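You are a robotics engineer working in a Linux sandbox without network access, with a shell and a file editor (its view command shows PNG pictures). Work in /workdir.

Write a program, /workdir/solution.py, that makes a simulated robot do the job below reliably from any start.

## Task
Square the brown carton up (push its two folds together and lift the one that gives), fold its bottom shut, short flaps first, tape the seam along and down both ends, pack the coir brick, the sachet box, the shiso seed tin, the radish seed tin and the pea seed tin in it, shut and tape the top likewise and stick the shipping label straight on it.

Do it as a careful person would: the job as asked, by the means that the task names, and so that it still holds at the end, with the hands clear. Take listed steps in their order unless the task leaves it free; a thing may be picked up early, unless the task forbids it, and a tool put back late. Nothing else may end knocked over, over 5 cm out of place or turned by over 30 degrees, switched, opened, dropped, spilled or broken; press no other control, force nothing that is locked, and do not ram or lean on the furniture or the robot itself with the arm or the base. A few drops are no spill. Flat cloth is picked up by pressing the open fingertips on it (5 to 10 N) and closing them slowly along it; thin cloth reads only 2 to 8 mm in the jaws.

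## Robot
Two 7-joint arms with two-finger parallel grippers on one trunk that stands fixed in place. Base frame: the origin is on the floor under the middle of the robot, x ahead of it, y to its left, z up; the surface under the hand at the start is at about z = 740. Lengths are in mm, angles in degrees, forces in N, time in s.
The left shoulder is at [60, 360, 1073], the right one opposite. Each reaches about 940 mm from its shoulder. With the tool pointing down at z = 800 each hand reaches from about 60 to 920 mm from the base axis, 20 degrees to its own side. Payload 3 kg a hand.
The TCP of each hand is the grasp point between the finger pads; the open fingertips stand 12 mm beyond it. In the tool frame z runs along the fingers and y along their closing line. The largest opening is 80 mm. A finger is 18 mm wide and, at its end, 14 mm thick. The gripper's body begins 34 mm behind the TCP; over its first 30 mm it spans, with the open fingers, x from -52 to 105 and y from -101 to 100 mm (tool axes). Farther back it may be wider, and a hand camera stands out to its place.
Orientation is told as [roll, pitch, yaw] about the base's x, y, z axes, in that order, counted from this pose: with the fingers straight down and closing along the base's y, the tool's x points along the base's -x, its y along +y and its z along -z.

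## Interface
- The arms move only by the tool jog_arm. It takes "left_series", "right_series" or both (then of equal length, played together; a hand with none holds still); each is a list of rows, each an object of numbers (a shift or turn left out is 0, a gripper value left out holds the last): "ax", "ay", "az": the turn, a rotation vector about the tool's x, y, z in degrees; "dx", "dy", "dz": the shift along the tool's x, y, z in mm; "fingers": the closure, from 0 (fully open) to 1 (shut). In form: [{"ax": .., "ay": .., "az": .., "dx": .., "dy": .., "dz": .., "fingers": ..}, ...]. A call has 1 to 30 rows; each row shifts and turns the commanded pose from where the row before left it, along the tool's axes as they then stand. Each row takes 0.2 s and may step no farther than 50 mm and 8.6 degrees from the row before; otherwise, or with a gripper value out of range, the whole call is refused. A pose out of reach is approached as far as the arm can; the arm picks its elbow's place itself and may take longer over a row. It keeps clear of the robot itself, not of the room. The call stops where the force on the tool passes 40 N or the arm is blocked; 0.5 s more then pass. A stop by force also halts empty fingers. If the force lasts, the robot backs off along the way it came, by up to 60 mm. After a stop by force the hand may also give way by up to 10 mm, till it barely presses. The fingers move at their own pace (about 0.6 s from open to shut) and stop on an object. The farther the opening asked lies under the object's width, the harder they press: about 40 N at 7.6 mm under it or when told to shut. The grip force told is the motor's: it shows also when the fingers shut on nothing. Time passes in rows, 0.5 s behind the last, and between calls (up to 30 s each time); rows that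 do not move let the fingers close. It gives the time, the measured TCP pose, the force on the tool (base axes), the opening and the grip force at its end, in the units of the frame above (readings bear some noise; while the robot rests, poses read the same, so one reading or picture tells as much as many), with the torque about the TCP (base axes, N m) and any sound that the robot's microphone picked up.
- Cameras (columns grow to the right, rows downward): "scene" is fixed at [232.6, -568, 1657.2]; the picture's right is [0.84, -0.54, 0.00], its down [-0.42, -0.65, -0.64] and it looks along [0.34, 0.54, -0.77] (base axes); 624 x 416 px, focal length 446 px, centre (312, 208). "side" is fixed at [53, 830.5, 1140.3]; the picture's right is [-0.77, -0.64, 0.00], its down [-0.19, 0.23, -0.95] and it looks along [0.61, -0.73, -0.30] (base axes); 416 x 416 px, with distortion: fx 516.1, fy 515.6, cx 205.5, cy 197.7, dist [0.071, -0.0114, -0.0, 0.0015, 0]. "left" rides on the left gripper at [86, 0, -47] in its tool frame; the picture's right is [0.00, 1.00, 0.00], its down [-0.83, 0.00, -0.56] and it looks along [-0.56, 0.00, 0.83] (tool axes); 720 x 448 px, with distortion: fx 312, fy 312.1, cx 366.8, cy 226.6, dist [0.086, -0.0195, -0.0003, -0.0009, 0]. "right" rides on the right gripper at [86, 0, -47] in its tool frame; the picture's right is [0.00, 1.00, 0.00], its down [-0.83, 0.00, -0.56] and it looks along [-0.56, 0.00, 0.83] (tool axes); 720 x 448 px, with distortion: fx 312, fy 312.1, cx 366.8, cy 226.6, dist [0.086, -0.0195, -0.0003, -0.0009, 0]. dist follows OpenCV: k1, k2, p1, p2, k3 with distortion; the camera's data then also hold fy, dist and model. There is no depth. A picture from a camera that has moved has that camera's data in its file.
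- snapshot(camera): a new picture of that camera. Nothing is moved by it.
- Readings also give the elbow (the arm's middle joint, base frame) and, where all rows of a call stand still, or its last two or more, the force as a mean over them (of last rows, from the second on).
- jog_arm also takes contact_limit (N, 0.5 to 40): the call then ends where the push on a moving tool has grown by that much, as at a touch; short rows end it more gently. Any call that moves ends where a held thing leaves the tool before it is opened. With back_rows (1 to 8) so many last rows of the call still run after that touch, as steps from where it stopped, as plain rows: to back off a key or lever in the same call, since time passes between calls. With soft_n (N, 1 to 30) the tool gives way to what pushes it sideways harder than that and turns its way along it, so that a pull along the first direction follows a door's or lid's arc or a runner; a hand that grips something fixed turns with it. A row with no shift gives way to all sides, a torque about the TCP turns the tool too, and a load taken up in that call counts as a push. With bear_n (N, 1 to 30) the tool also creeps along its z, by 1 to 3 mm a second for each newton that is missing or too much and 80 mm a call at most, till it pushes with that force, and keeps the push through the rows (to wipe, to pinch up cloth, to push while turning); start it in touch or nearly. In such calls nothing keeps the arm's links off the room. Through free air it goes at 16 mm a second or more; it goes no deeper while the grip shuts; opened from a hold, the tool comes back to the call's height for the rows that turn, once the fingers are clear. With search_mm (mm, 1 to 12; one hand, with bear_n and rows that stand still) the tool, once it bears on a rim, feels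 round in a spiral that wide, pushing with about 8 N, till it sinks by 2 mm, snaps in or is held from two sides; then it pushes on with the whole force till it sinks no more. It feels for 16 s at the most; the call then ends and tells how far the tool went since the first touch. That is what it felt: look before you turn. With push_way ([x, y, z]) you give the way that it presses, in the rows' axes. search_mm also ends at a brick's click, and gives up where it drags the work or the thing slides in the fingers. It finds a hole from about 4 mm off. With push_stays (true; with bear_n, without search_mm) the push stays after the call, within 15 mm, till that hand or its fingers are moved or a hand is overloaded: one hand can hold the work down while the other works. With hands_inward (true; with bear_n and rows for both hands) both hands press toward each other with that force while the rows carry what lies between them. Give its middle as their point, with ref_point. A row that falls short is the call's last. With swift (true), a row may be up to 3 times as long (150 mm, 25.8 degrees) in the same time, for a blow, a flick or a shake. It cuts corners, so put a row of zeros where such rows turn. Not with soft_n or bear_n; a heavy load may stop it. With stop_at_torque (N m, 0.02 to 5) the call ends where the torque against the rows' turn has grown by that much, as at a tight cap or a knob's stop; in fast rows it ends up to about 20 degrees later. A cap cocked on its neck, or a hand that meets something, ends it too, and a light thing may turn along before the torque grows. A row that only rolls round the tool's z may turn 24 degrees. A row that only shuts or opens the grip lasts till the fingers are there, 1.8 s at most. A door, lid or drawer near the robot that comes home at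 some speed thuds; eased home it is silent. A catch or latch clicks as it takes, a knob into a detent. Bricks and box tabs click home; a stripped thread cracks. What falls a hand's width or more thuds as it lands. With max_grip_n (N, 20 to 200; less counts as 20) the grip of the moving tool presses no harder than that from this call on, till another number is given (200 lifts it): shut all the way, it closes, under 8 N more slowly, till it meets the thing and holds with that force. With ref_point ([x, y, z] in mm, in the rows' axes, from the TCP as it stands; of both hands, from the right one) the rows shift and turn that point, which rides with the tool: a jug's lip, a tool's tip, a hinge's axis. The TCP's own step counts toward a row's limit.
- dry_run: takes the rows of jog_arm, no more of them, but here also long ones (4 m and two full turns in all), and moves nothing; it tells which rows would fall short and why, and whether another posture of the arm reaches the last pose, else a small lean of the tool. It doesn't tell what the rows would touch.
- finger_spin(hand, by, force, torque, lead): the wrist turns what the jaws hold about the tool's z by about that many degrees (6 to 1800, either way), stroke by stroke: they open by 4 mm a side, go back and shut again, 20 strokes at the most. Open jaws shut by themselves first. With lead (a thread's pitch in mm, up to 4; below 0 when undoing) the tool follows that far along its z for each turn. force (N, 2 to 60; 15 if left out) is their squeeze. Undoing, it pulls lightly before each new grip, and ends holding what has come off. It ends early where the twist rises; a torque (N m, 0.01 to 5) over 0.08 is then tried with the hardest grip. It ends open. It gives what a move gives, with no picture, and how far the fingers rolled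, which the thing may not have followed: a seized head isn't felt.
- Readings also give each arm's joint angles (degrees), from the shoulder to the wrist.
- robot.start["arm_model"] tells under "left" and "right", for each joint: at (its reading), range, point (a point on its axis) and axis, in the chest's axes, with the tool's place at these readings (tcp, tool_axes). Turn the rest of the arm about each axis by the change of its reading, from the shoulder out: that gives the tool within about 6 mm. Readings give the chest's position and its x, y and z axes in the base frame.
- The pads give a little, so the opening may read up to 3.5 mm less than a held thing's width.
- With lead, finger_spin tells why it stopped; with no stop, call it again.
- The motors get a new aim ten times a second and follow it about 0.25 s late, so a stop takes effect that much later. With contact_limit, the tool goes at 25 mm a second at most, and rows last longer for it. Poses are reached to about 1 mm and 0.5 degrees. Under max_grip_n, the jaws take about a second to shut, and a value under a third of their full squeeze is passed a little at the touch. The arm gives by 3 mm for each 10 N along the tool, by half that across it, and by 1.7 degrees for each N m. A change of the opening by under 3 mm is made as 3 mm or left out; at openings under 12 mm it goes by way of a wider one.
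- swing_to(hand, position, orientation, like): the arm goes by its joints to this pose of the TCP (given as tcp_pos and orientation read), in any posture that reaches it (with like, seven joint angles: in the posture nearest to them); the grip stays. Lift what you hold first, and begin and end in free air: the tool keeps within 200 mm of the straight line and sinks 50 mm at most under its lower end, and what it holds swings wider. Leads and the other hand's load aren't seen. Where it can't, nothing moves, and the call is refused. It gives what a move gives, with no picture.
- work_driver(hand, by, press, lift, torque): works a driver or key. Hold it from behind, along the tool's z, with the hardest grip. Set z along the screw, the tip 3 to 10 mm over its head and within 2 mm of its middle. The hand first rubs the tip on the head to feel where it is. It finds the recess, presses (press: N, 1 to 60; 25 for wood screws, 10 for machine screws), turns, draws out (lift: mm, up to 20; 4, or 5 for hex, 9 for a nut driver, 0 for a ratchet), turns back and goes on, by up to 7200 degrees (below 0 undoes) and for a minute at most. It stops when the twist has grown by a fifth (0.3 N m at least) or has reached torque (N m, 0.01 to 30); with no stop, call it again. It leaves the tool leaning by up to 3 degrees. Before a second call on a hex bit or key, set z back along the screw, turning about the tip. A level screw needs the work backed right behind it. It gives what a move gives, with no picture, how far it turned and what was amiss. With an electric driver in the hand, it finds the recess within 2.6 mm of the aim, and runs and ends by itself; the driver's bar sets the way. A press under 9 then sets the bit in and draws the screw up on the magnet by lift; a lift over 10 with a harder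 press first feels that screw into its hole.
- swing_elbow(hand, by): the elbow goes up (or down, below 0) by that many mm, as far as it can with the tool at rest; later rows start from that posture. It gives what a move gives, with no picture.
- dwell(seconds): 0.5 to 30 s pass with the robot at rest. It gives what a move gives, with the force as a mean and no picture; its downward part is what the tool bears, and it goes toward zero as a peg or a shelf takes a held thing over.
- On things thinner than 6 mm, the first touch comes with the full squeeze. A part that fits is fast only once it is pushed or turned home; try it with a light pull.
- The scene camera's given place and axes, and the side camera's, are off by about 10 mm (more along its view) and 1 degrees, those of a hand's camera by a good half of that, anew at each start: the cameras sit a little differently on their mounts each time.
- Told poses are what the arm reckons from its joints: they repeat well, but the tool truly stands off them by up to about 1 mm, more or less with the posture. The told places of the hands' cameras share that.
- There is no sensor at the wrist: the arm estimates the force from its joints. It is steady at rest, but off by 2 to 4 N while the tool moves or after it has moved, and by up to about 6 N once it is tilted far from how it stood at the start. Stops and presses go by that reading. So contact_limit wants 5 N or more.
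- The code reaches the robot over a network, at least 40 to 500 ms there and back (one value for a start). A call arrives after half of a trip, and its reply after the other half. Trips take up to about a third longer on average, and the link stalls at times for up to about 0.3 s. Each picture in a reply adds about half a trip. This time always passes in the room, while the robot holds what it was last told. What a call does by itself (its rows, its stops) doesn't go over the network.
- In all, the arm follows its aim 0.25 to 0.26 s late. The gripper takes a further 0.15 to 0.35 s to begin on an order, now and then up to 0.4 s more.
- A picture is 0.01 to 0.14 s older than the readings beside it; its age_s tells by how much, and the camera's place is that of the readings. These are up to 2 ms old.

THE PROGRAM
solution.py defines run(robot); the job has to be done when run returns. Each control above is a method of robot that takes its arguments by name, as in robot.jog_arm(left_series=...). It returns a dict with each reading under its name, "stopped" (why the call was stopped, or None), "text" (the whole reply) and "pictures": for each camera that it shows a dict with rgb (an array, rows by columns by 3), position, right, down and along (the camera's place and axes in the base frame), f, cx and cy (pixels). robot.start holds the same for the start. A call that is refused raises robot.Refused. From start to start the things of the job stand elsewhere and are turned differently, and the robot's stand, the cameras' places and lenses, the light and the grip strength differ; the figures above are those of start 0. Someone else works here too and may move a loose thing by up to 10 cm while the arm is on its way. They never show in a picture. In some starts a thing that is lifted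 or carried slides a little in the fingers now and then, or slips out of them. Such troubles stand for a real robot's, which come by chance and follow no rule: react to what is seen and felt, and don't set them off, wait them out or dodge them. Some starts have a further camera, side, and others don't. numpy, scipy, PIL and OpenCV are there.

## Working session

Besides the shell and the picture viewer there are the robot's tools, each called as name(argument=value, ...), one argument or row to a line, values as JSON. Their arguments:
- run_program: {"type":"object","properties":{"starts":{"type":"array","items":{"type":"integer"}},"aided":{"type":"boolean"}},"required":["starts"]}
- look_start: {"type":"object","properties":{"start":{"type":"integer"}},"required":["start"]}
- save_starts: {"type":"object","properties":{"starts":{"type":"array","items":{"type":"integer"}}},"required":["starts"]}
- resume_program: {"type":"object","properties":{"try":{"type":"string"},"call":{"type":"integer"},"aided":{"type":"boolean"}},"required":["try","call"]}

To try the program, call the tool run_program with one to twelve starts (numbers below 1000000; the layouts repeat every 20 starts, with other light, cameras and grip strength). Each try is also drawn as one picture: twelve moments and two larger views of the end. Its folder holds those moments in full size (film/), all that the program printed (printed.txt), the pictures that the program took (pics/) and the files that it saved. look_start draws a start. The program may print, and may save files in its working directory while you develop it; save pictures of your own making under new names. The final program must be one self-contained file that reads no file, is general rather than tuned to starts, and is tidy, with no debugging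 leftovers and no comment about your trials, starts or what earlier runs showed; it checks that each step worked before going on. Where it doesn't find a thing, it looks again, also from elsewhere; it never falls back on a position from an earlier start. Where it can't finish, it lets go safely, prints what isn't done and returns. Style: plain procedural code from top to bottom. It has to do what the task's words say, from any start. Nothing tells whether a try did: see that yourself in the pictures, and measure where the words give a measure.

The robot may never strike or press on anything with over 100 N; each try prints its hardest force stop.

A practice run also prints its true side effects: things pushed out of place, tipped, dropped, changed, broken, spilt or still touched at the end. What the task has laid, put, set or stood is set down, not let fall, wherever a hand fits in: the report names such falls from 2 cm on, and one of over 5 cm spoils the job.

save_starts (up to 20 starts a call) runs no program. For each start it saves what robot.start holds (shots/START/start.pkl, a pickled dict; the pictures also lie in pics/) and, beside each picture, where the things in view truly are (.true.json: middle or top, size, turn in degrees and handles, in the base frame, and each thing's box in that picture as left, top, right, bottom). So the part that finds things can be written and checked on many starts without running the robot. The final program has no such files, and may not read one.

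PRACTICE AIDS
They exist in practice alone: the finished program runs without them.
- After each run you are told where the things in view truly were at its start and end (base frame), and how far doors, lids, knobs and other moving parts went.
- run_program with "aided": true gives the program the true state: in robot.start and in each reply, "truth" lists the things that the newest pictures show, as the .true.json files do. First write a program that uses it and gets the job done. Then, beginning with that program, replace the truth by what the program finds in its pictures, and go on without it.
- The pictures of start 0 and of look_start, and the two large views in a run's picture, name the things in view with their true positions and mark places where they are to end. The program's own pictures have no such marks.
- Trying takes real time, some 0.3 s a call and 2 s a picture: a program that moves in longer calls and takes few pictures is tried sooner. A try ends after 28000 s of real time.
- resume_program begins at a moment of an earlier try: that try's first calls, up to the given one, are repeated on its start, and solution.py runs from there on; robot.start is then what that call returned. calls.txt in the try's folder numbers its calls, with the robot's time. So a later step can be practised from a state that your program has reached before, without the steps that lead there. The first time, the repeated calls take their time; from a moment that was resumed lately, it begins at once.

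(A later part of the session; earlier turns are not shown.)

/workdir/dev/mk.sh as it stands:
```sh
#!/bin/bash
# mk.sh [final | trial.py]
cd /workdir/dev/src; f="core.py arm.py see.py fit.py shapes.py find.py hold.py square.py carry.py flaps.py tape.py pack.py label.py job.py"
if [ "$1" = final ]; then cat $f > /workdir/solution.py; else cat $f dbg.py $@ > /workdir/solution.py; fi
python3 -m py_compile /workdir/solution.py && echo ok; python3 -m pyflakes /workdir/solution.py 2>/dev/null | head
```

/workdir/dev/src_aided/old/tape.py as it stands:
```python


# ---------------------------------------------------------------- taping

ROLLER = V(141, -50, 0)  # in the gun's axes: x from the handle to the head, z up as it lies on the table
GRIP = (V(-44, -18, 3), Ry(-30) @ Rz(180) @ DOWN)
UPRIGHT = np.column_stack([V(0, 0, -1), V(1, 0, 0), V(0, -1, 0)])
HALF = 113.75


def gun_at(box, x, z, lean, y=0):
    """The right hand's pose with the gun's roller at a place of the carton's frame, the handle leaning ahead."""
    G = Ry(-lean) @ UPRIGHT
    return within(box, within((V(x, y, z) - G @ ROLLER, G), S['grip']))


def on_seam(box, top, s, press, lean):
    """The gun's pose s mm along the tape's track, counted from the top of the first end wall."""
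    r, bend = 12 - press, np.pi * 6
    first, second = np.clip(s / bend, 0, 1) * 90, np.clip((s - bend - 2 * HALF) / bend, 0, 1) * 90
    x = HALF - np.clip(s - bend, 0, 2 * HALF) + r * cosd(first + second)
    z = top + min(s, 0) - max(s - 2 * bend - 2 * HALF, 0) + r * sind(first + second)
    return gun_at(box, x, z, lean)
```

```bash
cd /workdir/dev/src; cat hold.py carry.py job.py dbg.py t1.py
```

```text
# ---------------------------------------------------------------- taking, putting back and trying again

def reach_round(hand, name, pick):
    """Lowers an open hand round a thing, after a last look from close by."""
    go(hand, raised(pick, 45))
    settle()
    was = S['at'][name]
    quality, figures = locate(look_of(name), was, [snap(hand)], 60)
    if quality < 0.2 or np.linalg.norm(figures[:2] - was[:2]) > 8:
        raise Trouble('the %s has been moved' % name)
    if go(hand, pick, mm=4, contact_limit=12):
        raise Trouble('the fingers did not pass round the %s' % name)


def take(hand, name, pick, size):
    """Grips a thing of this size and lifts it a little."""
    reach_round(hand, name, pick)
    set_opening([hand], 0)
    settle()
    S['held'][hand], S['way back'][hand] = name, [pick]
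    if abs(width(hand) - size) > 5:
        raise Trouble('the %s hand missed its grip on the %s' % (hand, name))
    go(hand, raised(pick, 20), mm=8)


def follow(hand, way):
    """Carries a thing through these poses, and notes them as the way back."""
    for pose in way:
        go(hand, pose, mm=28, deg=6)
        S['way back'][hand].append(pose)


def release(hand, opening):
    set_opening([hand], opening)
    S['held'][hand], S['load'][hand] = None, []


def put_back(hand):
    """Takes a thing back along the way it came, lowers it till it rests, and lets go."""
    pick, *way = S['way back'][hand]
    go(hand, *way[::-1], raised(pick, 18), mm=30, deg=6)
    go(hand, pick, mm=3, contact_limit=12)
    release(hand, min(width(hand) + 22, 80))
    go(hand, raised(pick, 45), *way[:1])


def let_go():
    """Sets down what the hands carry and draws them back. Notes where a thing has left the fingers."""
    for hand in HANDS:
        S[hand] = pose_of(hand)
        if S['held'][hand] and width(hand) < 10:
            S['at'][S['held'][hand]][:2] = S[hand][0][:2]
            S['astray'].add(S['held'][hand])
            release(hand, 0)
    if S['carrying']:
        S['carrying'] = False
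        with suppress(Trouble):
            both([[raised(S[hand], -150) for hand in HANDS]], mm=4, contact_limit=10)
    for hand in [hand for hand in HANDS[::-1] if S[hand][0][2] < 1050 or S['held'][hand]]:
        with suppress(Trouble):
            go(hand, raised(S[hand], 40) if S['held'][hand] else shifted(S[hand], -35 * S[hand][1][:, 2]), mm=12)
        with suppress(Trouble):
            go(hand, raised(S[hand], max(1000 - S[hand][0][2], 0)), mm=15)
    for hand in HANDS:
        if S['held'][hand]:
            with suppress(Trouble):
                put_back(hand)


def achieve(done, action):
    """Repeats an action, letting go after any trouble, till the look at its result is satisfied."""
    trouble = Trouble('it did not work out in four tries')
    for attempt in range(5):
        try:
            if done():
                return
            if attempt < 4:
                action()
        except Trouble as latest:
            trouble = latest
            let_go()
    raise Failure(trouble)


# ---------------------------------------------------------------- moving the carton between both hands

WORKING, LABELLING = -50, 30  # the carton's headings while it is folded, packed and taped, and while it is labelled


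def clamp(centre, heading, roll, gap, tilt):
    """Both hands' poses with their fingertips gap mm off the carton's long walls, round a place. At roll 0 the cameras are underneath."""
    pair = []
    for side in (1, -1):
        R = Rz(heading) @ Ry(roll) @ frame(V(0, -side * cosd(tilt), -sind(tilt)), V(0, 0, -1))
        pair.append(place(R, V(0, 0, 12), centre + Rz(heading) @ V(0, side * (HALF_WIDTH + gap + 9 * abs(sind(tilt))), 0)))
    return pair


def clamp_way(stations, tilt):
    """Clamp poses in short steps through a list of (centre, heading, roll, gap)."""
    way = []
    for a, b in zip(stations, stations[1:]):
        count = int(max(np.linalg.norm(b[0] - a[0]) / 20, abs(b[1] - a[1]) / 5, abs(b[2] - a[2]) / 5, abs(b[3] - a[3]) / 3, 1))
        way += [clamp(*(u + (v - u) * (k + 1) / count for u, v in zip(a, b)), tilt) for k in range(count)]
    return way


def clear_of(station, up, by, tilt):
    centre, heading, roll, gap = station
    return clamp(centre + V(0, 0, up), heading, roll, gap + by, tilt)


def carry(stations, tilt=0, slack=0):
    """Takes the carton between the fingertips of both hands and carries it through a list of (grip centre, heading, roll).

    The hands are slack mm farther apart at the first station."""
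    stations = [(*station, -2.5 + slack * (k == 0)) for k, station in enumerate(stations)]
    first, last, way = stations[0], stations[-1], clamp_way(stations, tilt)
    before = [clear_of(first, 120, 90, tilt), clear_of(first, 0, 40, tilt), clear_of(first, 0, 0, tilt)]
    after = [clear_of(last, 0, 12, tilt), clear_of(last, 70, 40, tilt), clear_of(last, 1000 - last[0][2], 90, tilt)]
    ready_both(before + way[::3] + after)
    make_sure_of_carton()
    both(before[1:2], opening=64)
    both(before[2:], mm=4)
    settle()
    S['carrying'] = True
    both(way[:-1], mm=20, deg=5)
    both(way[-1:], mm=3)
    S['carrying'] = False
    both(after[:1], mm=5)
    both(after[1:])


def stand_bottom_up():
    """Straightens the tube, whose bottom faces the robot, and tips it on to its top flaps at the work spot."""
    tube, heading, slope = find_carton(), S['heading'], np.tan(np.radians(S['skew']))
    leaning, straight = (within(tube, flat(V(0, y, 900), 0))[0] for y in (0, -160 * slope))
    end = S['spot'] + V(46.5, 0, 0)
    carry([(leaning, heading, 90), (straight, heading, 90), (straight + V(0, 0, 60), heading, 90), (end + V(-15, 0, 955), 0, 135),
           (end + V(0, 0, 900), 0, 180), (end + V(0, 0, 875), 0, 180), (end + V(0, 0, 865), 0, 180)], slack=39 * abs(slope) + 2)
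    S.update(centre=S['spot'], heading=0, skew=0)


def stand_on_end():
    """Tips the carton from its top flaps on to an end wall."""
    set_carton(0)
    grip, heading, spot = within(find_carton(), flat(V(-46, 0, 892), 0))[0], S['heading'], S['spot']
    carry([(grip, heading, 0), (grip + V(0, 0, 70), heading, 10), (spot + V(-15, 10, 980), 0, 45), (spot + V(10, 20, 945), 0, 80),
           (spot + V(15, 20, 912), 0, 90), (spot + V(15, 20, 900), 0, 90)])
    S.update(centre=spot + V(-40, 20, 0), heading=0)


def stand_upright():
    """Tips the carton from its end wall on to its taped bottom."""
    grip, heading, spot = within(find_carton(), flat(V(-8, 0, 900), 0))[0], S['heading'], S['spot']
    carry([(grip, heading, 90), (grip + V(6, 0, 35), heading, 100), (spot + V(0, 10, 935), 0, 135), (spot + V(35, 0, 880), 0, 165),
           (spot + V(46, 0, 850), 0, 176), (spot + V(46, 0, 837), 0, 180), (spot + V(46, 0, 825), 0, 180)], tilt=-12)
    S.update(centre=spot, heading=0)


def swivel(heading, ends=0):
    """Slides the carton to the work spot and turns it to a heading, between the sides of both hands' fingers.

    They guide its long walls, or its ends if the hands are turned on it by 90 degrees either way; squeezed, it would creep out."""
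    find_carton()
    stiff = S['form'] == 'upright' or S['flaps'][SHORT].min() > 55
    gap = (HALF_LENGTH - HALF_WIDTH) * bool(ends) + 1.5 * stiff
    tilt, depth = (55, 14) if S['flaps'][LONG].min() < 20 else (78, 28)
    height = V(0, 0, S['top'] - depth)
    first, last = (S['centre'] + height, S['heading'] + ends, 0, gap), (S['spot'] + height, heading + ends, 0, gap)
    way = clamp_way([first, last], tilt)
    before = [clear_of(first, 110, 42, tilt - 8), clear_of(first, 0, 19, tilt), clear_of(first, 0, 0, tilt)]
    after = [clear_of(last, 0, 19, tilt), clear_of(last, 110, 42, tilt - 8)]
    ready_both(before + way[::3] + after)
    make_sure_of_carton()
    both(before[1:2], opening=56 if ends else 80, mm=20)
    both(before[2:], mm=4)
    both(way, mm=15, deg=5)
    both(after[:1], mm=5)
    both(after[1:])
    S.update(centre=S['spot'], heading=nearest(heading, -5, 180))


def errors(heading):
    """How far the carton is from the work spot, lengthwise and crosswise, and from a heading."""
    find_carton()
    return abs(Rz(-S['heading']) @ (S['centre'] - S['spot']) + V(0, 0, S['heading'] - heading))


def set_carton(heading):
    """Brings the carton to the work spot and a heading. Fingers slip along its walls, so it is pushed lengthwise by its ends."""
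    tolerance = V(14, 14, 4) if heading == WORKING else V(40, 30, 4)

    def shift():
        lengthwise, _, turn = errors(WORKING)
        if lengthwise < tolerance[0]:
            swivel(heading)
        else:
            swivel(WORKING, ends=90 * (turn < 15))

    achieve(lambda: (errors(heading) < tolerance).all(), shift)


def turn_carton_round():
    """Turns the shut carton end for end."""
    achieve(lambda: errors(WORKING + 90)[2] < 10, lambda: swivel(WORKING + 90))
    swivel(WORKING + 180, ends=-90)


# ---------------------------------------------------------------- the job

def make_up_carton():
    achieve(lambda: 'spot' in S, survey)
    achieve(lambda: has_form('tube'), square_up)
    achieve(lambda: has_form('bottom up'), stand_bottom_up)


def turn_carton_over():
    achieve(lambda: has_form('on end'), stand_on_end)
    achieve(lambda: has_form('upright'), stand_upright)
    open_top()


def label_carton():
    achieve(is_labelled, stick_label)


STEPS = [('squaring the carton', make_up_carton), ('folding its bottom', fold_bottom), ('taping its bottom', tape_seam),
         ('turning it over', turn_carton_over), ('packing the goods', pack_goods), ('folding its top', fold_top), ('taping its top', tape_seam),
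         ('sticking the label on', label_carton)]


def begin(robot):
    S.clear()
    S.update(robot=robot, reply=robot.start, model=robot.start['arm_model'], chest=V(*robot.start['chest position']), shelf=515, grey={},
             form='flat', centre=V(520, 0, 0), heading=10, skew=0, flaps=np.zeros(4), carrying=False, pinching=False, packed=set(), astray=set(), upturned={})
    S.update({'seen at': None, 'gun shifted by': np.zeros(3), 'held': dict.fromkeys(HANDS), 'way back': {}})
    S.update({key: {hand: [] for hand in HANDS} for key in ('load', 'dead ends')})
    for hand in HANDS:
        S[hand] = pose_of(hand)


def run(robot):
    begin(robot)
    for number, (_, step) in enumerate(STEPS):
        try:
            step()
        except (Trouble, Failure) as reason:
            print('Stopped, because %s. Not done: %s.' % (reason, ', '.join(what for what, _ in STEPS[number:])))
            return
    print('The carton is packed, taped and labelled.')


# ---------------------------------------------------------------- dev only
import pickle, builtins, time as _time, traceback
np.set_printoptions(precision=1, suppress=True, linewidth=220)
_log = open('log.txt', 'w')
TR, SEEN, NCALL, DEPTH = {}, set(), [0], [0]
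def trace(*a):
    builtins.print(' ' * DEPTH[0] + '#%d' % NCALL[0], *a, file=_log); _log.flush()
def note(r):
    for t in r.get('truth') or []:
        o = TR.get(t['name']); TR[t['name']] = t; SEEN.add(t['name'])
        if o and 'centre' in t and not t['name'].startswith('brown carton ') and np.linalg.norm(V(*t['centre']) - o['centre']) > 12:
            d = min(np.linalg.norm(S[h][0] - c) for h in HANDS for c in (t['centre'], o['centre']))
            if d > (260 if 'carton' in t['name'] or 'gun' in t['name'] else 100) or 'board' in t['name']: trace('MOVED', t['name'], o['centre'], o.get('yaw'), '->', t['centre'], t.get('yaw'), t.get('tilt'))
class Spy:
    def __init__(self, robot):
        self.robot, self.Refused = robot, robot.Refused
        self.start = dict(robot.start); self.start.setdefault('arm_model', pickle.load(open('/workdir/shots/0/start.pkl', 'rb'))['arm_model'])
    def __getattr__(self, control):
        def call(**arguments):
            try: r = getattr(self.robot, control)(**arguments)
            except self.Refused as e:
                trace('refused', control, str(e)[:100]); raise
            NCALL[0] += 1; note(r)
            if control == 'snapshot':
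                p = dict(r['pictures'][arguments['camera']]); p['truth'] = r.get('truth'); p['all'] = dict(TR)
                p['reply'] = {k: v for k, v in S['reply'].items() if k not in ('pictures', 'truth', 'text')}
                p['S'] = {k: v for k, v in S.items() if k not in ('robot', 'reply', 'views', 'seen at', 'model', 'upturned')}
                stack = [f.name for f in traceback.extract_stack() if f.name not in ('<listcomp>', '<dictcomp>', 'wrapper', 'call', 'snap')]
                pickle.dump(p, open('p%04d%s_%s.pkl' % (NCALL[0], arguments['camera'][0], stack[-1]), 'wb'))
            else:
                SEEN.clear()
                ex = [l[:160] for l in r['text'].split('\n') if l and not l.startswith(('left_', 'right_', 'clock', 'chest', 'left joints', 'right joints'))]
                ex = [l for l in ex if not l.startswith('heard') or set(l[7:].split(', ')) - {'rip', 'snap'}]
                if ex: trace(ex)
            return r
        return call
def state():
    pickle.dump(({k: v for k, v in S.items() if k not in ('robot', 'reply', 'views', 'seen at', 'upturned')}, TR), open('state%d.pkl' % NCALL[0], 'wb'))
def restore(run, n):
    s, tr = pickle.load(open('/workdir/runs/%s/state%d.pkl' % (run, n), 'rb'))
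    S.update(s); TR.update(tr); NCALL[0] = n
def true_carton():
    c = TR.get('brown carton')
    fl = ' '.join('%s%s=%.0f' % (n.split()[2][:2], n.split()[3][0].upper(), t['now']) for n, t in sorted(TR.items()) if n.endswith('flap') and abs(t['now']) > 1.5 and n in SEEN)
    return c and 'true %s %s/%s %s' % (c['centre'], c['yaw'], c['tilt'], fl)
def wrap(name, after=None, enter=False):
    f = globals()[name]
    def wrapper(*a, **k):
        if enter:
            trace(name, *[x for x in a if isinstance(x, (str, int, float, slice))], 't=%.0f' % S['reply']['clock']); state(); DEPTH[0] += 1
        n = NCALL[0]
        try: r = f(*a, **k)
        except Trouble as e:
            if not getattr(e, 'told', 0):
                e.told = 1; trace('TROUBLE', e, [(x.name, x.lineno) for x in traceback.extract_tb(e.__traceback__) if x.name != 'wrapper'][:4], 'L', S['left'][0], force('left'), 'R', S['right'][0], force('right'))
                for cam in ('scene',): S['robot'].snapshot(camera=cam)
            raise
        finally: DEPTH[0] -= enter
        if after: after(r, n, *a, **k)
        return r
    globals()[name] = wrapper
for _n in 'survey lay_sheet_straight square_up stand_bottom_up stand_on_end stand_upright swivel splay_flaps raise_flaps fold_short_flaps drag_gun look_for_gun tape_half pack look_for_stray stand_up stick_label let_go'.split() + globals().get('MORE', []):
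    wrap(_n, enter=True)
Q = [0]
def _q(r, n, *a, **k): Q[0] = r[0]
wrap('locate', _q)
_locate = locate
def locate(thing, guess, views, reach=130):
    r = _locate(thing, guess, views, reach)
    if reach == 60 and thing['colour'] != 'pale': trace('close look', thing['colour'], 'q %.2f' % r[0], r[1] - guess)
    return r
wrap('locate_carton', lambda r, n, *a: r[0] < .75 and (r[2] == S['form'] and 0 or trace('low', r[2], '%.2f' % r[0])))
wrap('find_carton', lambda r, n, *a: n != NCALL[0] and trace('carton', S['form'], carton_guess(S['form']), true_carton()))
def _found(r, n, hand, name, *a):
    t = TR.get({'tape gun': 'red tape gun', 'label': 'shipping label'}.get(name, name)); f = S['at'][name]
    e = t and V(*(f[:2] - t['centre'][:2]), 0 if 'tin' in name else nearest(f[2] - t['yaw'] - 90 * (name == 'label'), 0, 180))
    trace('found', name, 'q %.2f' % Q[0], f, 'err', e)
wrap('find', _found)
wrap('fit_all', lambda r, n, things, *a: len(things) > 1 and trace('calibrated', r[1][a[1][0]['hand']], '%.2f' % r[2]))
wrap('taped_share', lambda r, n, *a: r > 0 and r < 1 and trace('taped share %.2f' % r))
wrap('feel_for', lambda r, n, *a: trace('felt', r, force('right'), 'FL', force('left')))
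wrap('slide_of_label', lambda r, n, *a: trace('slide', r, 'q %.2f' % Q[0]))
wrap('is_labelled', lambda r, n: trace('labelled', r, 'q %.2f' % Q[0], TR.get('shipping label') and {k: TR['shipping label'][k] for k in ('centre', 'yaw', 'tilt')}))
def _packed(r, n, name, view):
    box = flat(S['centre'], S['heading'] - S['skew'] + 180)
    trace('in carton', r, [(m[:4], (box[1].T @ (V(*TR[m]['centre']) - box[0])).round().tolist(), TR[m]['tilt']) for m in GOODS if m in SEEN and TR[m]['centre'][1] < box[0][1] + 110])
wrap('shows_in_carton', _packed)
_postures = postures
def postures(hand, poses, others, q=None):
    r = _postures(hand, poses, others, q)
    if q is None and r[1].min(1).max() < 3: trace('tight', hand, '%.0f/%d' % (r[1].min(1).max(), r[1][r[1].min(1).argmax()].argmin()))
    return r
_run = run
def run(robot):
    spy = Spy(robot); t0 = _time.process_time()
    try:
        if 'trial' in globals():
            begin(spy); note(robot.start); trial()
        else: _run(spy)
    except Exception as e:
        trace('CRASH', ''.join(traceback.format_exc().splitlines(True)[-9:]))
    trace('END t=%.0f cpu %.0f' % (S['reply']['clock'], _time.process_time() - t0))
def trial():
    restore('112_start212', 605); NCALL[0] = 605
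    name = 'pea seed tin'
    real = follow
    def there_and_back(hand, way):
        t0 = S['reply']['clock']
        try:
            real(hand, way)
            go('left', raised(way[-1], -30), mm=20)
        except Trouble:
            trace('SLIP after %.1f s' % (S['reply']['clock'] - t0), 'from', S['way back'][hand][0][0], 'at', S[hand][0], TR[name]['centre'], TR[name]['tilt']); raise
        trace('carried; in hand', S[hand][1].T @ (V(*TR[name]['centre']) - S[hand][0]), TR[name]['tilt'])
        put_back(hand); S['astray'].discard(name)
        raise Done()
    globals()['follow'] = there_and_back
    globals()['find_carton'] = lambda *a: flat(S['centre'], S['heading'])
    globals()['make_sure_of_carton'] = lambda: None
    for k in range(26):
        try:
            if name in S['astray']: look_for_stray(name)
            pack(name)
        except Done: pass
        except Trouble: let_go()
class Done(Exception): pass
```

```bash
cd /workdir; dev/mk.sh final; wc solution.py; cd dev/src; cat square.py flaps.py
```

```text
ok
 1573  9507 72272 solution.py


# ---------------------------------------------------------------- squaring the carton

def on_folds(sheet, long_slope, short_slope, crease_y, crease_z, squeeze):
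    """Both hands' poses with a finger's side on each fold, the two lower walls sloping up from the crease between them."""
    angle = long_slope + short_slope
    gap = 3 * sind(angle / 2) - 1 - squeeze
    overlap = np.interp(angle, [45, 90], [7, 16])
    left = V(0, crease_y + 220 * cosd(long_slope) + gap, crease_z + 220 * sind(long_slope))
    right = V(0, crease_y - 150 * cosd(short_slope) - gap, crease_z + 150 * sind(short_slope))
    leans = min(np.interp(angle, [20, 70], [0, 12]), 41 - short_slope), max(-3, long_slope - 41)
    return [within(sheet, place(Rx(lean) @ Rz(-90 * side) @ DOWN, V(-9, 0, 12 - overlap), fold))
            for lean, side, fold in zip(leans, (1, -1), (left, right))]


def opened_by(sheet, angle):
    long_slope = np.interp(angle, [2, 12, 25, 45, 135], [2, 11, 20, 30, 85])
    return on_folds(sheet, long_slope, angle - long_slope, np.interp(angle, [20, 60], [-35, 90]), np.interp(angle, [12, 25], [9, 16]),
                    np.interp(angle, [6, 12, 20, 30, 45], [8, 6, 4, 3, 2]))


def on_sheet(sheet, up):
    return [within(sheet, place(Rx(5 * side) @ Rz(-90 * side) @ DOWN, V(0, 0, 12), V(0, 105 * side, up))) for side in (1, -1)]


def gap_to_board(at):
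    """The mm that the flat carton's left fold, and the fingers beside it, keep from the picking board."""
    return off_board(at + np.vstack([block((-38, -31, -24, 24, 31, 38), (210,), (0,)), block(range(-125, 126, 5), (185,), (0,))])).min()


def squaring_place():
    """The place for the flat carton that leaves room for a hand beside the gun, and the most for one beside the board."""
    y, feeder = within(lying_at(S['at']['tape gun']), flat(ROLL, 0))[0][1] + 272, S['at']['label'][0]
    places = [V(x, y, TABLE) for x in np.clip(np.arange(feeder - 110, feeder + 16, 3), 425, 620)]
    return max(places, key=lambda at: min(gap_to_board(at), 12) - 0.02 * abs(at[0] - S['spot'][0]))


def lies_straight():
    sheet, goal = find_carton(), squaring_place()
    return abs(sheet[0][1] - goal[1]) < 5 and abs(sheet[0][0] - goal[0]) < np.clip(gap_to_board(goal), 6, 25) and abs(S['heading']) < 3


def lay_sheet_straight():
    """Slides the flat carton to the squaring place under the fingertips of both hands. Its fold eases the board out of the way."""
    sheet, goal = raised(find_carton(), TABLE), flat(squaring_place(), 0)
    beyond = shifted(goal, V(0, 30 * (gap_to_board(goal[0]) < -2), 0))
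    way = [on_sheet(between(sheet, beyond, t), 7.5) for t in fractions(sheet, beyond, 15, 3)] + [on_sheet(goal, 7.5)]
    ready_both([on_sheet(sheet, 200), on_sheet(sheet, 7)] + way[::3])
    make_sure_of_carton()
    both([on_sheet(sheet, 22)], opening=48)
    both([on_sheet(sheet, 7.5)], mm=2)
    both(way, mm=8)
    both([on_sheet(goal, 30), on_sheet(goal, 200)], mm=25)
    S.update(centre=goal[0] * V(1, 1, 0), heading=0)


def square_up():
    """Pushes the two folds together, lifts the one that gives and opens the carton past square, so that it stays a tube."""
    achieve(lies_straight, lay_sheet_straight)
    sheet = raised(find_carton(), TABLE)
    beside = [on_folds(sheet, 0.5, 0.5, -35, up, -7) for up in (200, 60, 22, 8.5)]
    opening = [opened_by(sheet, angle) for angle in [3, 4.5, 6, 8, 10, 12, 14.5, 17, 20, 23, 26, *range(30, 131, 5)]]
    easing = [on_folds(sheet, 82, 48 - 26 * t, 90, 16 - 4 * t, 2) for t in np.linspace(0, 1, 7)[1:]]
    ready_both(beside[::3] + opening[::5] + easing[1::2])
    make_sure_of_carton()
    both(beside[1:3], opening=48)
    both(beside[3:], mm=2.5)
    both([on_folds(sheet, 0.5, 0.5, -35, 8.5, 8)], mm=3)
    both(opening, mm=8)
    act('dwell', seconds=3)
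    both(easing, mm=8)
    left = sheet[1] @ V(0, 1, 0)
    both([(S['left'], shifted(S['right'], -25 * left))], mm=2)
    both([(shifted(S['left'], 55 * left), S['right'])], mm=5)
    both([(shifted(S['left'], 60 * left + V(0, 0, 60)), shifted(S['right'], -100 * left + V(0, 0, 230)))])
    S.update(centre=S['centre'] + 45 * left, skew=15)


# ---------------------------------------------------------------- flaps

LONG, SHORT = slice(0, 2), slice(2, 4)  # a flap's angle is 0 where it stands straight up and 90 where it is shut


def flaps(pair):
    find_carton()
    return S['flaps'][pair]


def on_flaps(pair, angle, reach, lean, face=1, off=(0, 0)):
    """Both hands' poses with a fingertip on each flap of a pair, reach mm from its hinge, or off that outward and upward.

    The fingers are on the flaps' outer faces, or with face -1 on their inner ones. The hands lean and their cameras face outward."""
    poses, up = [], V(0, 0, 1)
    for side in (1, -1):
        out = side * (V(-1, 0, 0) if pair is SHORT else V(0, 1, 0))
        hinge = (112 * out + (S['top'] - 5.75) * up if pair is SHORT else 77 * out + (S['top'] - 1.75) * up) + off[0] * out + off[1] * up
        R = frame(-out * sind(lean) - up * cosd(lean), out)
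        along, normal = up * cosd(angle) - out * sind(angle), face * (out * cosd(angle) + up * sind(angle))
        if face == 1 and angle < -lean:
            pose = place(R, V(-10.75, 0, reach - 63), hinge + 75 * along)
        else:
            pose = place(R, V(0, 0, 12), hinge + reach * along + (1.75 + 9 * abs(R[:, 0] @ normal)) * normal)
        poses.append(within(flat(S['centre'], S['heading']), pose))
    return poses


def work_flaps(before, stroke, after):
    ready_both(before + stroke[::3] + after)
    make_sure_of_carton()
    both(before[1:], opening=0, mm=15)
    both(stroke, mm=8)
    act('dwell', seconds=3)
    both(after, mm=15)


def splay_flaps(pair, to):
    """Bends two flaps outward from inside. They spring back by two fifths of the way."""
    work_flaps([on_flaps(pair, 0, reach, 12, -1, (-8, 0)) for reach in (105, 60)],
               [on_flaps(pair, angle, 60, np.interp(angle, [-40, 0], [0, 12]), -1) for angle in np.arange(0, to - 1, -7.5)],
               [on_flaps(pair, to * share, 60, 0, -1) for share in (0.85, 0.7, 0.5)] + [on_flaps(pair, -60, 60, 0, -1, (10, 80))])
    S['flaps'][pair] = 0.56 * to


def raise_flaps(pair, to):
    """Bends two splayed flaps up and inward."""
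    start, lean = min(flaps(pair).min() - 2, -30), 30 * (pair is LONG)
    stroke = [on_flaps(pair, angle, np.interp(angle, [-75, -30, 30, 90], [50, 60, 60, 42]), np.interp(angle, [-50, 60], [0, lean]))
              for angle in np.arange(to, start, -7.5)[::-1]]
    work_flaps([on_flaps(pair, start, 50, 0, 1, off) for off in ((20, 70), (14, 0))], stroke,
               [on_flaps(pair, to * share, 55, lean * 5 / 6) for share in (0.75, 0.4)] + [on_flaps(pair, to * 0.3, 60, lean * 2 / 3, 1, (25, 90))])
    S['flaps'][pair] = 0.65 * to - 17


def fold_short_flaps():
    """Folds the short flaps far into the carton, so that they spring back no farther than level."""
    start = min(flaps(SHORT).min(), 0)
    stroke = [on_flaps(SHORT, angle, np.interp(angle, [30, 90, 150], [60, 44, 35]), 14) for angle in np.arange(155, start - 1, -7.75)[::-1]]
    work_flaps([on_flaps(SHORT, start, 60, 14, 1, off) for off in ((12, 50), (12, 0))], stroke,
               stroke[-2:-12:-3] + [on_flaps(SHORT, 70, 50, 14, 1, (10, 90))])
    S['flaps'][SHORT] = 88


def fold_shut():
    """Folds the short flaps in, then the long ones over them."""
    achieve(lambda: flaps(SHORT).min() > 55, fold_short_flaps)
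    achieve(lambda: flaps(LONG).min() > 28, lambda: raise_flaps(LONG, 90 if S['form'] == 'bottom up' else 95))


def fold_bottom():
    set_carton(WORKING)
    achieve(lambda: flaps(LONG).max() < -35, lambda: splay_flaps(LONG, -90))
    fold_shut()


def open_top():
    set_carton(WORKING)
    achieve(lambda: flaps(LONG).max() < -55, lambda: splay_flaps(LONG, -120))
    achieve(lambda: flaps(SHORT).max() < -58, lambda: splay_flaps(SHORT, -127.5))


def fold_top():
    achieve(lambda: flaps(SHORT).min() > -30, lambda: raise_flaps(SHORT, 8))
    fold_shut()
```

run_program(
  starts=[300,301],
)

```text
start 300: the program ran to its end; ended at 1860 s after 924 calls; force stops 0; side effects: none; picture: runs/115_start300/film.png
truly, at the start (base frame, mm): brown carton middle [589.0, 55.0, 742.0], turned -93.0 degrees; coir brick middle [550.0, 404.0, 763.0], turned 35.0 degrees; brown carton inside top [545.0, 57.0, 818.0], turned -93.0 degrees; sachet box middle [625.0, 286.0, 761.0], turned 28.0 degrees; shiso seed tin middle [716.0, 318.0, 766.0], turned 24.0 degrees; radish seed tin middle [667.0, 395.0, 766.0], turned 34.0 degrees; pea seed tin middle [617.0, 473.0, 766.0], turned 44.0 degrees; shipping label middle [639.0, -457.0, 815.0], turned -101.0 degrees; brown carton back top flap middle [669.0, -101.0, 751.0], turned to 0.0 degrees (shut 90.0, open 0.0); picking board middle [626.0, 369.0, 743.0], turned 32.0 degrees; brown carton back wall middle [580.0, -95.0, 751.0], turned to 178.0 degrees (shut 90.0, open 0.0); brown carton right wall middle [578.0, -130.0, 744.0], turned to 2.0 degrees (shut 90.0, open 0.0); carton leaflet middle [912.0, -215.0, 873.0], turned -102.0 degrees; red tape gun middle [574.0, -287.0, 769.0], turned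 9.0 degrees; brown carton front top flap middle [678.0, 49.0, 742.0], turned to 0.0 degrees (shut 90.0, open 0.0); brown carton back bottom flap middle [492.0, -90.0, 751.0], turned to 0.0 degrees (shut 90.0, open 0.0)
truly, at the end (base frame, mm): brown carton middle [515.0, 54.0, 792.0], turned 29.0 degrees; coir brick middle [564.0, 20.0, 763.0], turned 31.0 degrees; brown carton inside top [553.0, -13.0, 748.0], turned 29.0 degrees; sachet box middle [514.0, -2.0, 761.0], turned 31.0 degrees; shiso seed tin middle [559.0, -65.0, 766.0], turned -134.0 degrees; radish seed tin middle [533.0, 22.0, 798.0], turned -69.0 degrees; pea seed tin middle [563.0, -24.0, 803.0], turned -59.0 degrees; shipping label middle [575.0, -43.0, 845.0], turned -60.0 degrees; brown carton front top flap middle [534.0, 20.0, 843.0], turned to 90.2 degrees (shut 90.0, open 0.0); brown carton back top flap middle [575.0, -45.0, 843.0], turned to 90.1 degrees (shut 90.0, open 0.0); brown carton left top flap middle [490.0, -47.0, 839.0], turned to 89.9 degrees (shut 90.0, open 0.0); red tape gun middle [570.0, -287.0, 769.0], turned 9.0 degrees; brown carton right top flap middle [620.0, 23.0, 839.0], turned to 89.9 degrees (shut 90.0, open 0.0); brown carton back wall middle [594.0, -78.0, 792.0], turned to 91.7 degrees (shut 90.0, open 0.0); brown carton left wall middle [457.0, -67.0, 792.0], turned to 88.3 degrees (shut 90.0, open 0.0); brown carton right wall middle [652.0, 42.0, 792.0], turned to 88.3 degrees (shut 90.0, open 0.0)
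truly, parts that move: brown carton back top flap turns from 90 (shut) to 0 (open) degrees: 0 at the start, -115.1 to 90.3 on the way, 90.1 at the end; brown carton back wall turns from 90 (shut) to 0 (open) degrees: 178 at the start, 45 to 178 on the way, 91.7 at the end; brown carton right wall turns from 90 (shut) to 0 (open) degrees: 2 at the start, 2 to 135 on the way, 88.3 at the end; brown carton front top flap turns from 90 (shut) to 0 (open) degrees: 0 at the start, -119 to 90.3 on the way, 90.2 at the end; brown carton back bottom flap turns from 90 (shut) to 0 (open) degrees: 0 at the start, -89 to 90.3 on the way, 90 at the end; brown carton right bottom flap turns from 90 (shut) to 0 (open) degrees: -0 at the start, -0 to 152.1 on the way, 89.7 at the end; brown carton left bottom flap turns from 90 (shut) to 0 (open) degrees: 0 at the start, 0 to 148.6 on the way, 89.7 at the end; brown carton right top flap turns from 90 (shut) to 0 (open) degrees: -0 at the start, -126.7 to 152.1 on the way, 89.9 at the end
The carton is packed, taped and labelled.

start 301: the program ran to its end; ended at 1573 s after 995 calls; force stops 0; side effects: none; picture: runs/115_start301/film.png
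truly, at the start (base frame, mm): brown carton middle [456.0, 78.0, 742.0], turned -90.0 degrees; coir brick middle [596.0, 455.0, 763.0], turned -78.0 degrees; brown carton inside top [411.0, 78.0, 818.0], turned -90.0 degrees; sachet box middle [458.0, 432.0, 761.0], turned -85.0 degrees; shiso seed tin middle [451.0, 335.0, 766.0], turned -89.0 degrees; radish seed tin middle [542.0, 350.0, 766.0], turned -79.0 degrees; pea seed tin middle [633.0, 365.0, 766.0], turned -69.0 degrees; shipping label middle [512.0, -456.0, 815.0], turned -99.0 degrees; brown carton back top flap middle [546.0, -71.0, 751.0], turned to 0.0 degrees (shut 90.0, open 0.0); brown carton front top flap middle [544.0, 79.0, 742.0], turned to 0.0 degrees (shut 90.0, open 0.0); brown carton right top flap middle [542.0, -106.0, 744.0], turned to -0.0 degrees (shut 90.0, open 0.0); brown carton left top flap middle [540.0, 114.0, 748.0], turned to 0.0 degrees (shut 90.0, open 0.0); brown carton back wall middle [457.0, -72.0, 751.0], turned to 178.0 degrees (shut 90.0, open 0.0); brown carton right wall middle [457.0, -107.0, 744.0], turned to 2.0 degrees (shut 90.0, open 0.0); brown carton left wall middle [455.0, 113.0, 748.0], turned to 2.0 degrees (shut 90.0, open 0.0); brown carton back bottom flap middle [368.0, -72.0, 751.0], turned to 0.0 degrees (shut 90.0, open 0.0)
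truly, at the end (base frame, mm): brown carton middle [491.0, 81.0, 792.0], turned 28.0 degrees; coir brick middle [539.0, 47.0, 763.0], turned -150.0 degrees; brown carton inside top [527.0, 13.0, 748.0], turned 28.0 degrees; sachet box middle [487.0, 28.0, 761.0], turned -150.0 degrees; shiso seed tin middle [534.0, -38.0, 766.0], turned 110.0 degrees; radish seed tin middle [509.0, 50.0, 798.0], turned 176.0 degrees; pea seed tin middle [538.0, 3.0, 803.0], turned -173.0 degrees; shipping label middle [548.0, -13.0, 845.0], turned -62.0 degrees; brown carton front top flap middle [509.0, 47.0, 843.0], turned to 90.2 degrees (shut 90.0, open 0.0); brown carton back top flap middle [549.0, -19.0, 843.0], turned to 90.2 degrees (shut 90.0, open 0.0); brown carton left top flap middle [464.0, -20.0, 839.0], turned to 89.9 degrees (shut 90.0, open 0.0); red tape gun middle [529.0, -264.0, 769.0], turned -1.0 degrees; brown carton right top flap middle [595.0, 48.0, 839.0], turned to 89.9 degrees (shut 90.0, open 0.0); brown carton back wall middle [567.0, -53.0, 792.0], turned to 91.7 degrees (shut 90.0, open 0.0); brown carton left wall middle [431.0, -39.0, 792.0], turned to 88.3 degrees (shut 90.0, open 0.0); brown carton right wall middle [628.0, 67.0, 792.0], turned to 88.3 degrees (shut 90.0, open 0.0)
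truly, parts that move: brown carton back top flap turns from 90 (shut) to 0 (open) degrees: 0 at the start, -116.7 to 90.3 on the way, 90.2 at the end; brown carton front top flap turns from 90 (shut) to 0 (open) degrees: 0 at the start, -118.2 to 90.3 on the way, 90.2 at the end; brown carton right top flap turns from 90 (shut) to 0 (open) degrees: -0 at the start, -127.3 to 153.6 on the way, 89.9 at the end; brown carton left top flap turns from 90 (shut) to 0 (open) degrees: 0 at the start, -125.6 to 150.7 on the way, 89.9 at the end; brown carton back wall turns from 90 (shut) to 0 (open) degrees: 178 at the start, 45 to 178 on the way, 91.7 at the end; brown carton right wall turns from 90 (shut) to 0 (open) degrees: 2 at the start, 2 to 135 on the way, 88.3 at the end; brown carton left wall turns from 90 (shut) to 0 (open) degrees: 2 at the start, 2 to 135 on the way, 88.3 at the end; brown carton back bottom flap turns from 90 (shut) to 0 (open) degrees: 0 at the start, -90 to 90.3 on the way, 90 at the end
The carton is packed, taped and labelled.
```

```bash
cd /workdir; cp solution.py dev/final_v1.py; cd dev/src; cat tape.py label.py
```

```text
# ---------------------------------------------------------------- taping

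# The gun's axes: x from the handle to the head, z up as it lies on the table.
ROLL, ROLLER = V(36, 9.5, 0), V(141, -50, 0)
TAIL = (V(-128, -18, 2), Ry(20) @ DOWN)
GRIP = (V(-44, -18, 3), Ry(-30) @ Rz(180) @ DOWN)
ON_ITS_HEAD = np.column_stack([V(0, 0, -1), V(1, 0, 0), V(0, -1, 0)])


def on_gun(figures, grip):
    return within(lying_at(figures, GUN_MIDDLE), grip)


def gun_at(box, x, z, lean):
    """The right hand's pose with the gun's roller over the carton's middle line and the handle leaning outward."""
    G = Ry(lean) @ ON_ITS_HEAD
    return within(box, within((V(x, 0, z) - G @ ROLLER, G), GRIP))


def clear_of_feeder(gun, margin):
    """The nearest place for the gun at which the hand that takes it keeps off the label and its feeder."""
    for step in range(13):
        moved = gun + V(-3 * step, 4 * step, np.clip(-gun[2], -2 * step, 2 * step))
        x, y = on_gun(moved, flat(V(-44, -120, 0), 0))[0][:2] - S['at']['label'][:2] + V(margin, -margin)
        if y > 68 or x < -62 or (y > 50 and x < -38):
            break
    return moved


def drag_gun(to):
    """Slides the gun over the table by the end of its handle."""
    last = on_gun(to, TAIL)
    way = approach('right', 'tape gun', 44, lambda gun: [raised(on_gun(gun, TAIL), up) for up in (250, 170, 0)] + [last, raised(last, 100)])
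    reach_round('right', 'tape gun', way[2])
    set_opening(['right'], 0)
    go('right', last, mm=8, deg=3)
    set_opening(['right'], 44)
    go('right', raised(last, 50), raised(last, 170))
    was = S['at']['tape gun']
    find('right', 'tape gun', to, [snap('right')])
    S['gun shifted by'] = S['gun shifted by'] + S['at']['tape gun'] - was


def gun_is_free():
    return np.array_equal(clear_of_feeder(S['at']['tape gun'], -1), S['at']['tape gun'])


def look_for_gun():
    """Finds the gun after it has left the fingers, and notes how far that is from where it was taken."""
    guess, was = S['at']['tape gun'], S['gun taken at']
    quality, figures = locate(dict(LOOKS['tape gun'], turn=180), guess, look_round({'right': guess})['right'], 250)
    if quality < FITS:
        raise Trouble('the gun has fallen out of sight')
    S['at']['tape gun'] = V(*figures[:2], nearest(figures[2], was[2], 360))
    S['gun shifted by'] = S['gun shifted by'] + S['at']['tape gun'] - was
    S['astray'].remove('tape gun')


def return_gun():
    """Slides the gun back to its place, if the robot has left it elsewhere."""
    achieve(lambda: 'tape gun' not in S['astray'], look_for_gun)
    achieve(lambda: np.linalg.norm(S['gun shifted by'] * V(1, 1, 1.3)) < 36, lambda: drag_gun(S['at']['tape gun'] - S['gun shifted by']))


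def feel_for(pose_at, toward):
    """Closes the gap between the roller and the carton till the gun pushes on it, and by 3 mm more. Gives the gap reached."""
    for i, gap in enumerate(np.arange(9, -13, -1.5)):
        go('right', *[pose_at(gap)] * 4, mm=5)
        if i == 1:
            free = force('right')
        if i > 1 and (free - force('right')) @ toward > 2.5:
            go('right', pose_at(gap - 3), mm=2)
            settle()
            return gap - 3
    raise Trouble('the roller touched nothing')


def roll_tape(box):
    """Rolls tape on to the end wall, from below up to its edge, and on along the seam past its middle."""
    top, wall = S['top'], HALF_LENGTH + 12
    go('right', gun_at(box, 140, top - 30, 48), mm=10)
    x = wall + feel_for(lambda gap: gun_at(box, wall + gap, top - 30, 48), box[1] @ V(-1, 0, 0))
    go('right', gun_at(box, x, top - 56, 48), mm=5)
    go('right', gun_at(box, x, top - 2, 48), mm=5)
    go('right', gun_at(box, x + 13, top + 5, 48), gun_at(box, wall, top + 28, 34), gun_at(box, 105, top + 28, 20), mm=10, deg=4)
    z = top + 12 + feel_for(lambda gap: gun_at(box, 105, top + 12 + gap, 20), V(0, 0, -1))
    go('right', gun_at(box, 110, z, 20), gun_at(box, -10, z, 20), mm=6)
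    go('right', gun_at(box, -5, top + 40, 20), gun_at(box, 100, top + 60, 30), mm=15, deg=4)


def tape_half():
    """Holds the flaps shut with the left hand and tapes the half of the seam that lies to the right, and its end wall."""
    return_gun()
    achieve(gun_is_free, lambda: drag_gun(clear_of_feeder(S['at']['tape gun'], 3)))
    set_carton(WORKING)
    box, top = find_carton(), S['top']
    hold = within(box, place(Ry(-10) @ DOWN, V(9, 0, 12), V(-50, 0, top)))
    ready('left', [raised(hold, 120), raised(hold, -8)])
    make_sure_of_carton()
    go('left', raised(hold, 80), raised(hold, 20), opening=80, mm=8)
    go('left', raised(hold, -7.5), opening=64, mm=4)
    S['flaps'][LONG] = 90

    def way_for(gun):
        pick = on_gun(gun, GRIP)
        out = shifted(pick, V(max(455 - pick[0][0], 0), 0, 0))  # nearer than this, the arm cannot fold to pass its shoulder
        there = [pick, raised(out, 100), (V(box[0][0] + 50, gun[1] - 60, 1030), Rz(-90) @ GRIP[1]), gun_at(box, 170, top + 10, 48)]
        stroke = [gun_at(box, x, top + z, lean) for x, z, lean in ((130, -56, 48), (130, 0, 48), (105, 12, 20), (-10, 12, 20), (100, 60, 30))]
        return [raised(out, 250), raised(out, 110)] + there + stroke + there[::-1]

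    S['load']['right'] = [GRIP[1].T @ (at - GRIP[0]) for at in (V(36, 10, 0), V(115, -35, 0))]
    pick, *to_carton = approach('right', 'tape gun', 44, way_for)[2:6]
    if not gun_is_free():
        raise Trouble('the gun lies too near the feeder')
    S['gun taken at'] = S['at']['tape gun'].copy()
    take('right', 'tape gun', pick, 22)
    follow('right', to_carton)
    roll_tape(box)
    put_back('right')
    go('left', raised(hold, 30), mm=8)
    go('left', raised(hold, 120))


def taped_share(line, views):
    """The share of a line on the carton, given in its axes, that shows redder than the card to either side."""
    points = S['centre'] + (line[:, None] + np.outer((-44, -34, -17, -8, 44, 34, 17, 8), (0, 1, 0))) @ Rz(S['heading']).T
    colours = np.log(np.maximum([sample(cv2.GaussianBlur(view['rgb'], (0, 0), 0.8), project(view, points)) for view in views], 1))
    redness = (colours[..., 0] - colours[..., 1]).reshape(len(views), -1, 2, 2).mean(3)
    return ((redness[..., 1] - redness[..., 0]).max(0) > 0.04).mean()


def half_is_taped():
    return (flaps(LONG).min() > 60 and taped_share(block(range(0, 101, 10), (0,), (S['top'],)), S['views']) > 0.9
            and taped_share(block((HALF_LENGTH,), (0,), S['top'] - V(10, 20, 30, 40)), S['views'][1:]) > 0.7)


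def bare_half_is_next():
    find_carton()
    right, left = (taped_share(block(side * np.arange(30, 101, 10), (0,), (S['top'],)), S['views']) for side in (1, -1))
    return left > right


def tape_seam():
    achieve(half_is_taped, tape_half)
    return_gun()
    achieve(bare_half_is_next, turn_carton_round)
    achieve(half_is_taped, tape_half)
    return_gun()


# ---------------------------------------------------------------- labelling

def pinch(label, along, up, back=0, slide=(0, 0, 0)):
    """The right hand's pose with its fingertips over and under a label's near end, which slopes up toward the hand.

    slide tells how the label has slid and turned in the fingers."""
    turn = Rz(-slide[2])
    hand = place(turn @ Rz(35) @ frame(V(1, 0, 0), V(0, 1, 0)), V(0, 0, 12 + back), V(41, 0, 0) - turn @ V(41 + slide[0], slide[1], 0))
    return within(label, within((V(along, 0, up), Ry(45)), hand))


def dab(label, along, across, up, lean=0):
    """The left hand's pose with its fingertips over a place on the label, leaning away from the right hand."""
    R = Rz(35) @ frame(V(-sind(lean), 0, -cosd(lean)), V(1, 0, 0))
    return within(label, place(R, V(0, 0, 12), V(along, across, up + 9 * sind(lean))))


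def peel_label():
    """Lifts the label's free end with one finger, pinches it and peels it off the feeder."""
    def way_for(figures):
        label = lying_at(figures, FEEDER_TOP)
        way = [pinch(label, *at) for at in ((-31, 150, 40), (-31, 120, 40), (-31, -1, 40), (-31, -1), (-29, 22), (-29, 70), (-29, 150))]
        return way + [shifted(way[-1], V(0, 400, 0))]

    withdraw(*HANDS)
    way = approach('right', 'label', None, way_for)
    go('right', way[2], opening=34)
    go('right', way[3], mm=8)
    go('right', way[4], mm=3)
    set_opening(['right'], 0)
    S['pinching'] = True
    settle()
    go('right', way[5], mm=5)
    go('right', way[6])


def slide_of_label(patch, along, up):
    """Sees with the left hand's camera how the label, pinched over this place, lies in the right hand."""
    at, axes = within(patch, flat(V(along, 0, up), 0))
    held = dict(LOOKS['label'], spread=V(8, 8, 10, 4), shape=lambda x, y, heading, slope: [laid([LABEL], 41 + x, y, heading)[0] @ (axes @ Ry(slope)).T + at])
    for pose in (dab(patch, 95, 0, 150, 20), dab(patch, 130, 30, 170, 30)):
        ready('left', [pose, dab(patch, 34, 0, 0, 20)])
        settle()
        quality, figures = locate(held, V(0, 0, 0, 53), [snap('left')], 20)
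        if quality > 0.5:
            return figures[:3]
    S['pinching'] = False
    raise Trouble('the label is not in the fingers')


def lay_label(patch):
    """Lays the label on the carton, pins it there with the left hand and draws the right hand's fingers off it."""
    arc = [(50 - 85 * cosd(slope), 85 * sind(slope)) for slope in (53, 46, 39, 32, 28)]
    first = pinch(patch, *arc[0])
    ready('right', [raised(first, 90)] + [pinch(patch, *at) for at in arc] + [pinch(patch, *arc[-1], 40)])
    go('right', raised(first, 30), mm=20)
    slide = slide_of_label(patch, arc[0][0], arc[0][1] + 30)
    go('right', raised(pinch(patch, *arc[0], 0, slide), 10), mm=10, deg=4)
    go('right', *[pinch(patch, *at, 0, slide) for at in arc], mm=3)
    go('left', dab(patch, 80, 0, 110, 20), dab(patch, 40, 0, 25, 20), opening=0, mm=20)
    go('left', dab(patch, 36, 0, -3, 20), mm=3)
    set_opening(['right'], 14)
    S['pinching'] = False
    go('right', pinch(patch, *arc[-1], 40, slide), mm=3)
    go('right', raised(S['right'], 100))
    withdraw('right')
    go('left', dab(patch, 36, 0, 15, 20), mm=8)


def label_patch():
    return within(find_carton(), flat(V(0, -34, S['top'] - 0.5), 0))


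def stick_label():
    """Takes the label to the carton and dabs it down all over with the left hand's fingertips."""
    set_carton(LABELLING)
    patch = label_patch()
    if not S['pinching']:
        peel_label()
    lay_label(patch)
    for along in (36, 12, -12, -36):
        for across in (0, -24, 24):
            go('left', dab(patch, along, across, 6), mm=15)
            go('left', *[dab(patch, along, across, -2.5)] * 2, mm=2.2)
            go('left', dab(patch, along, across, 8), mm=8)
    go('left', dab(patch, 0, 0, 120))


def is_labelled():
    patch = label_patch()
    quality, figures = locate(rigid('white', 0.95, 24, LABEL + V(0, 0, S['top'])), V(*patch[0][:2], S['heading']), S['views'], 40)
    return quality > FITS and abs(figures[2] - S['heading']) < 5
```

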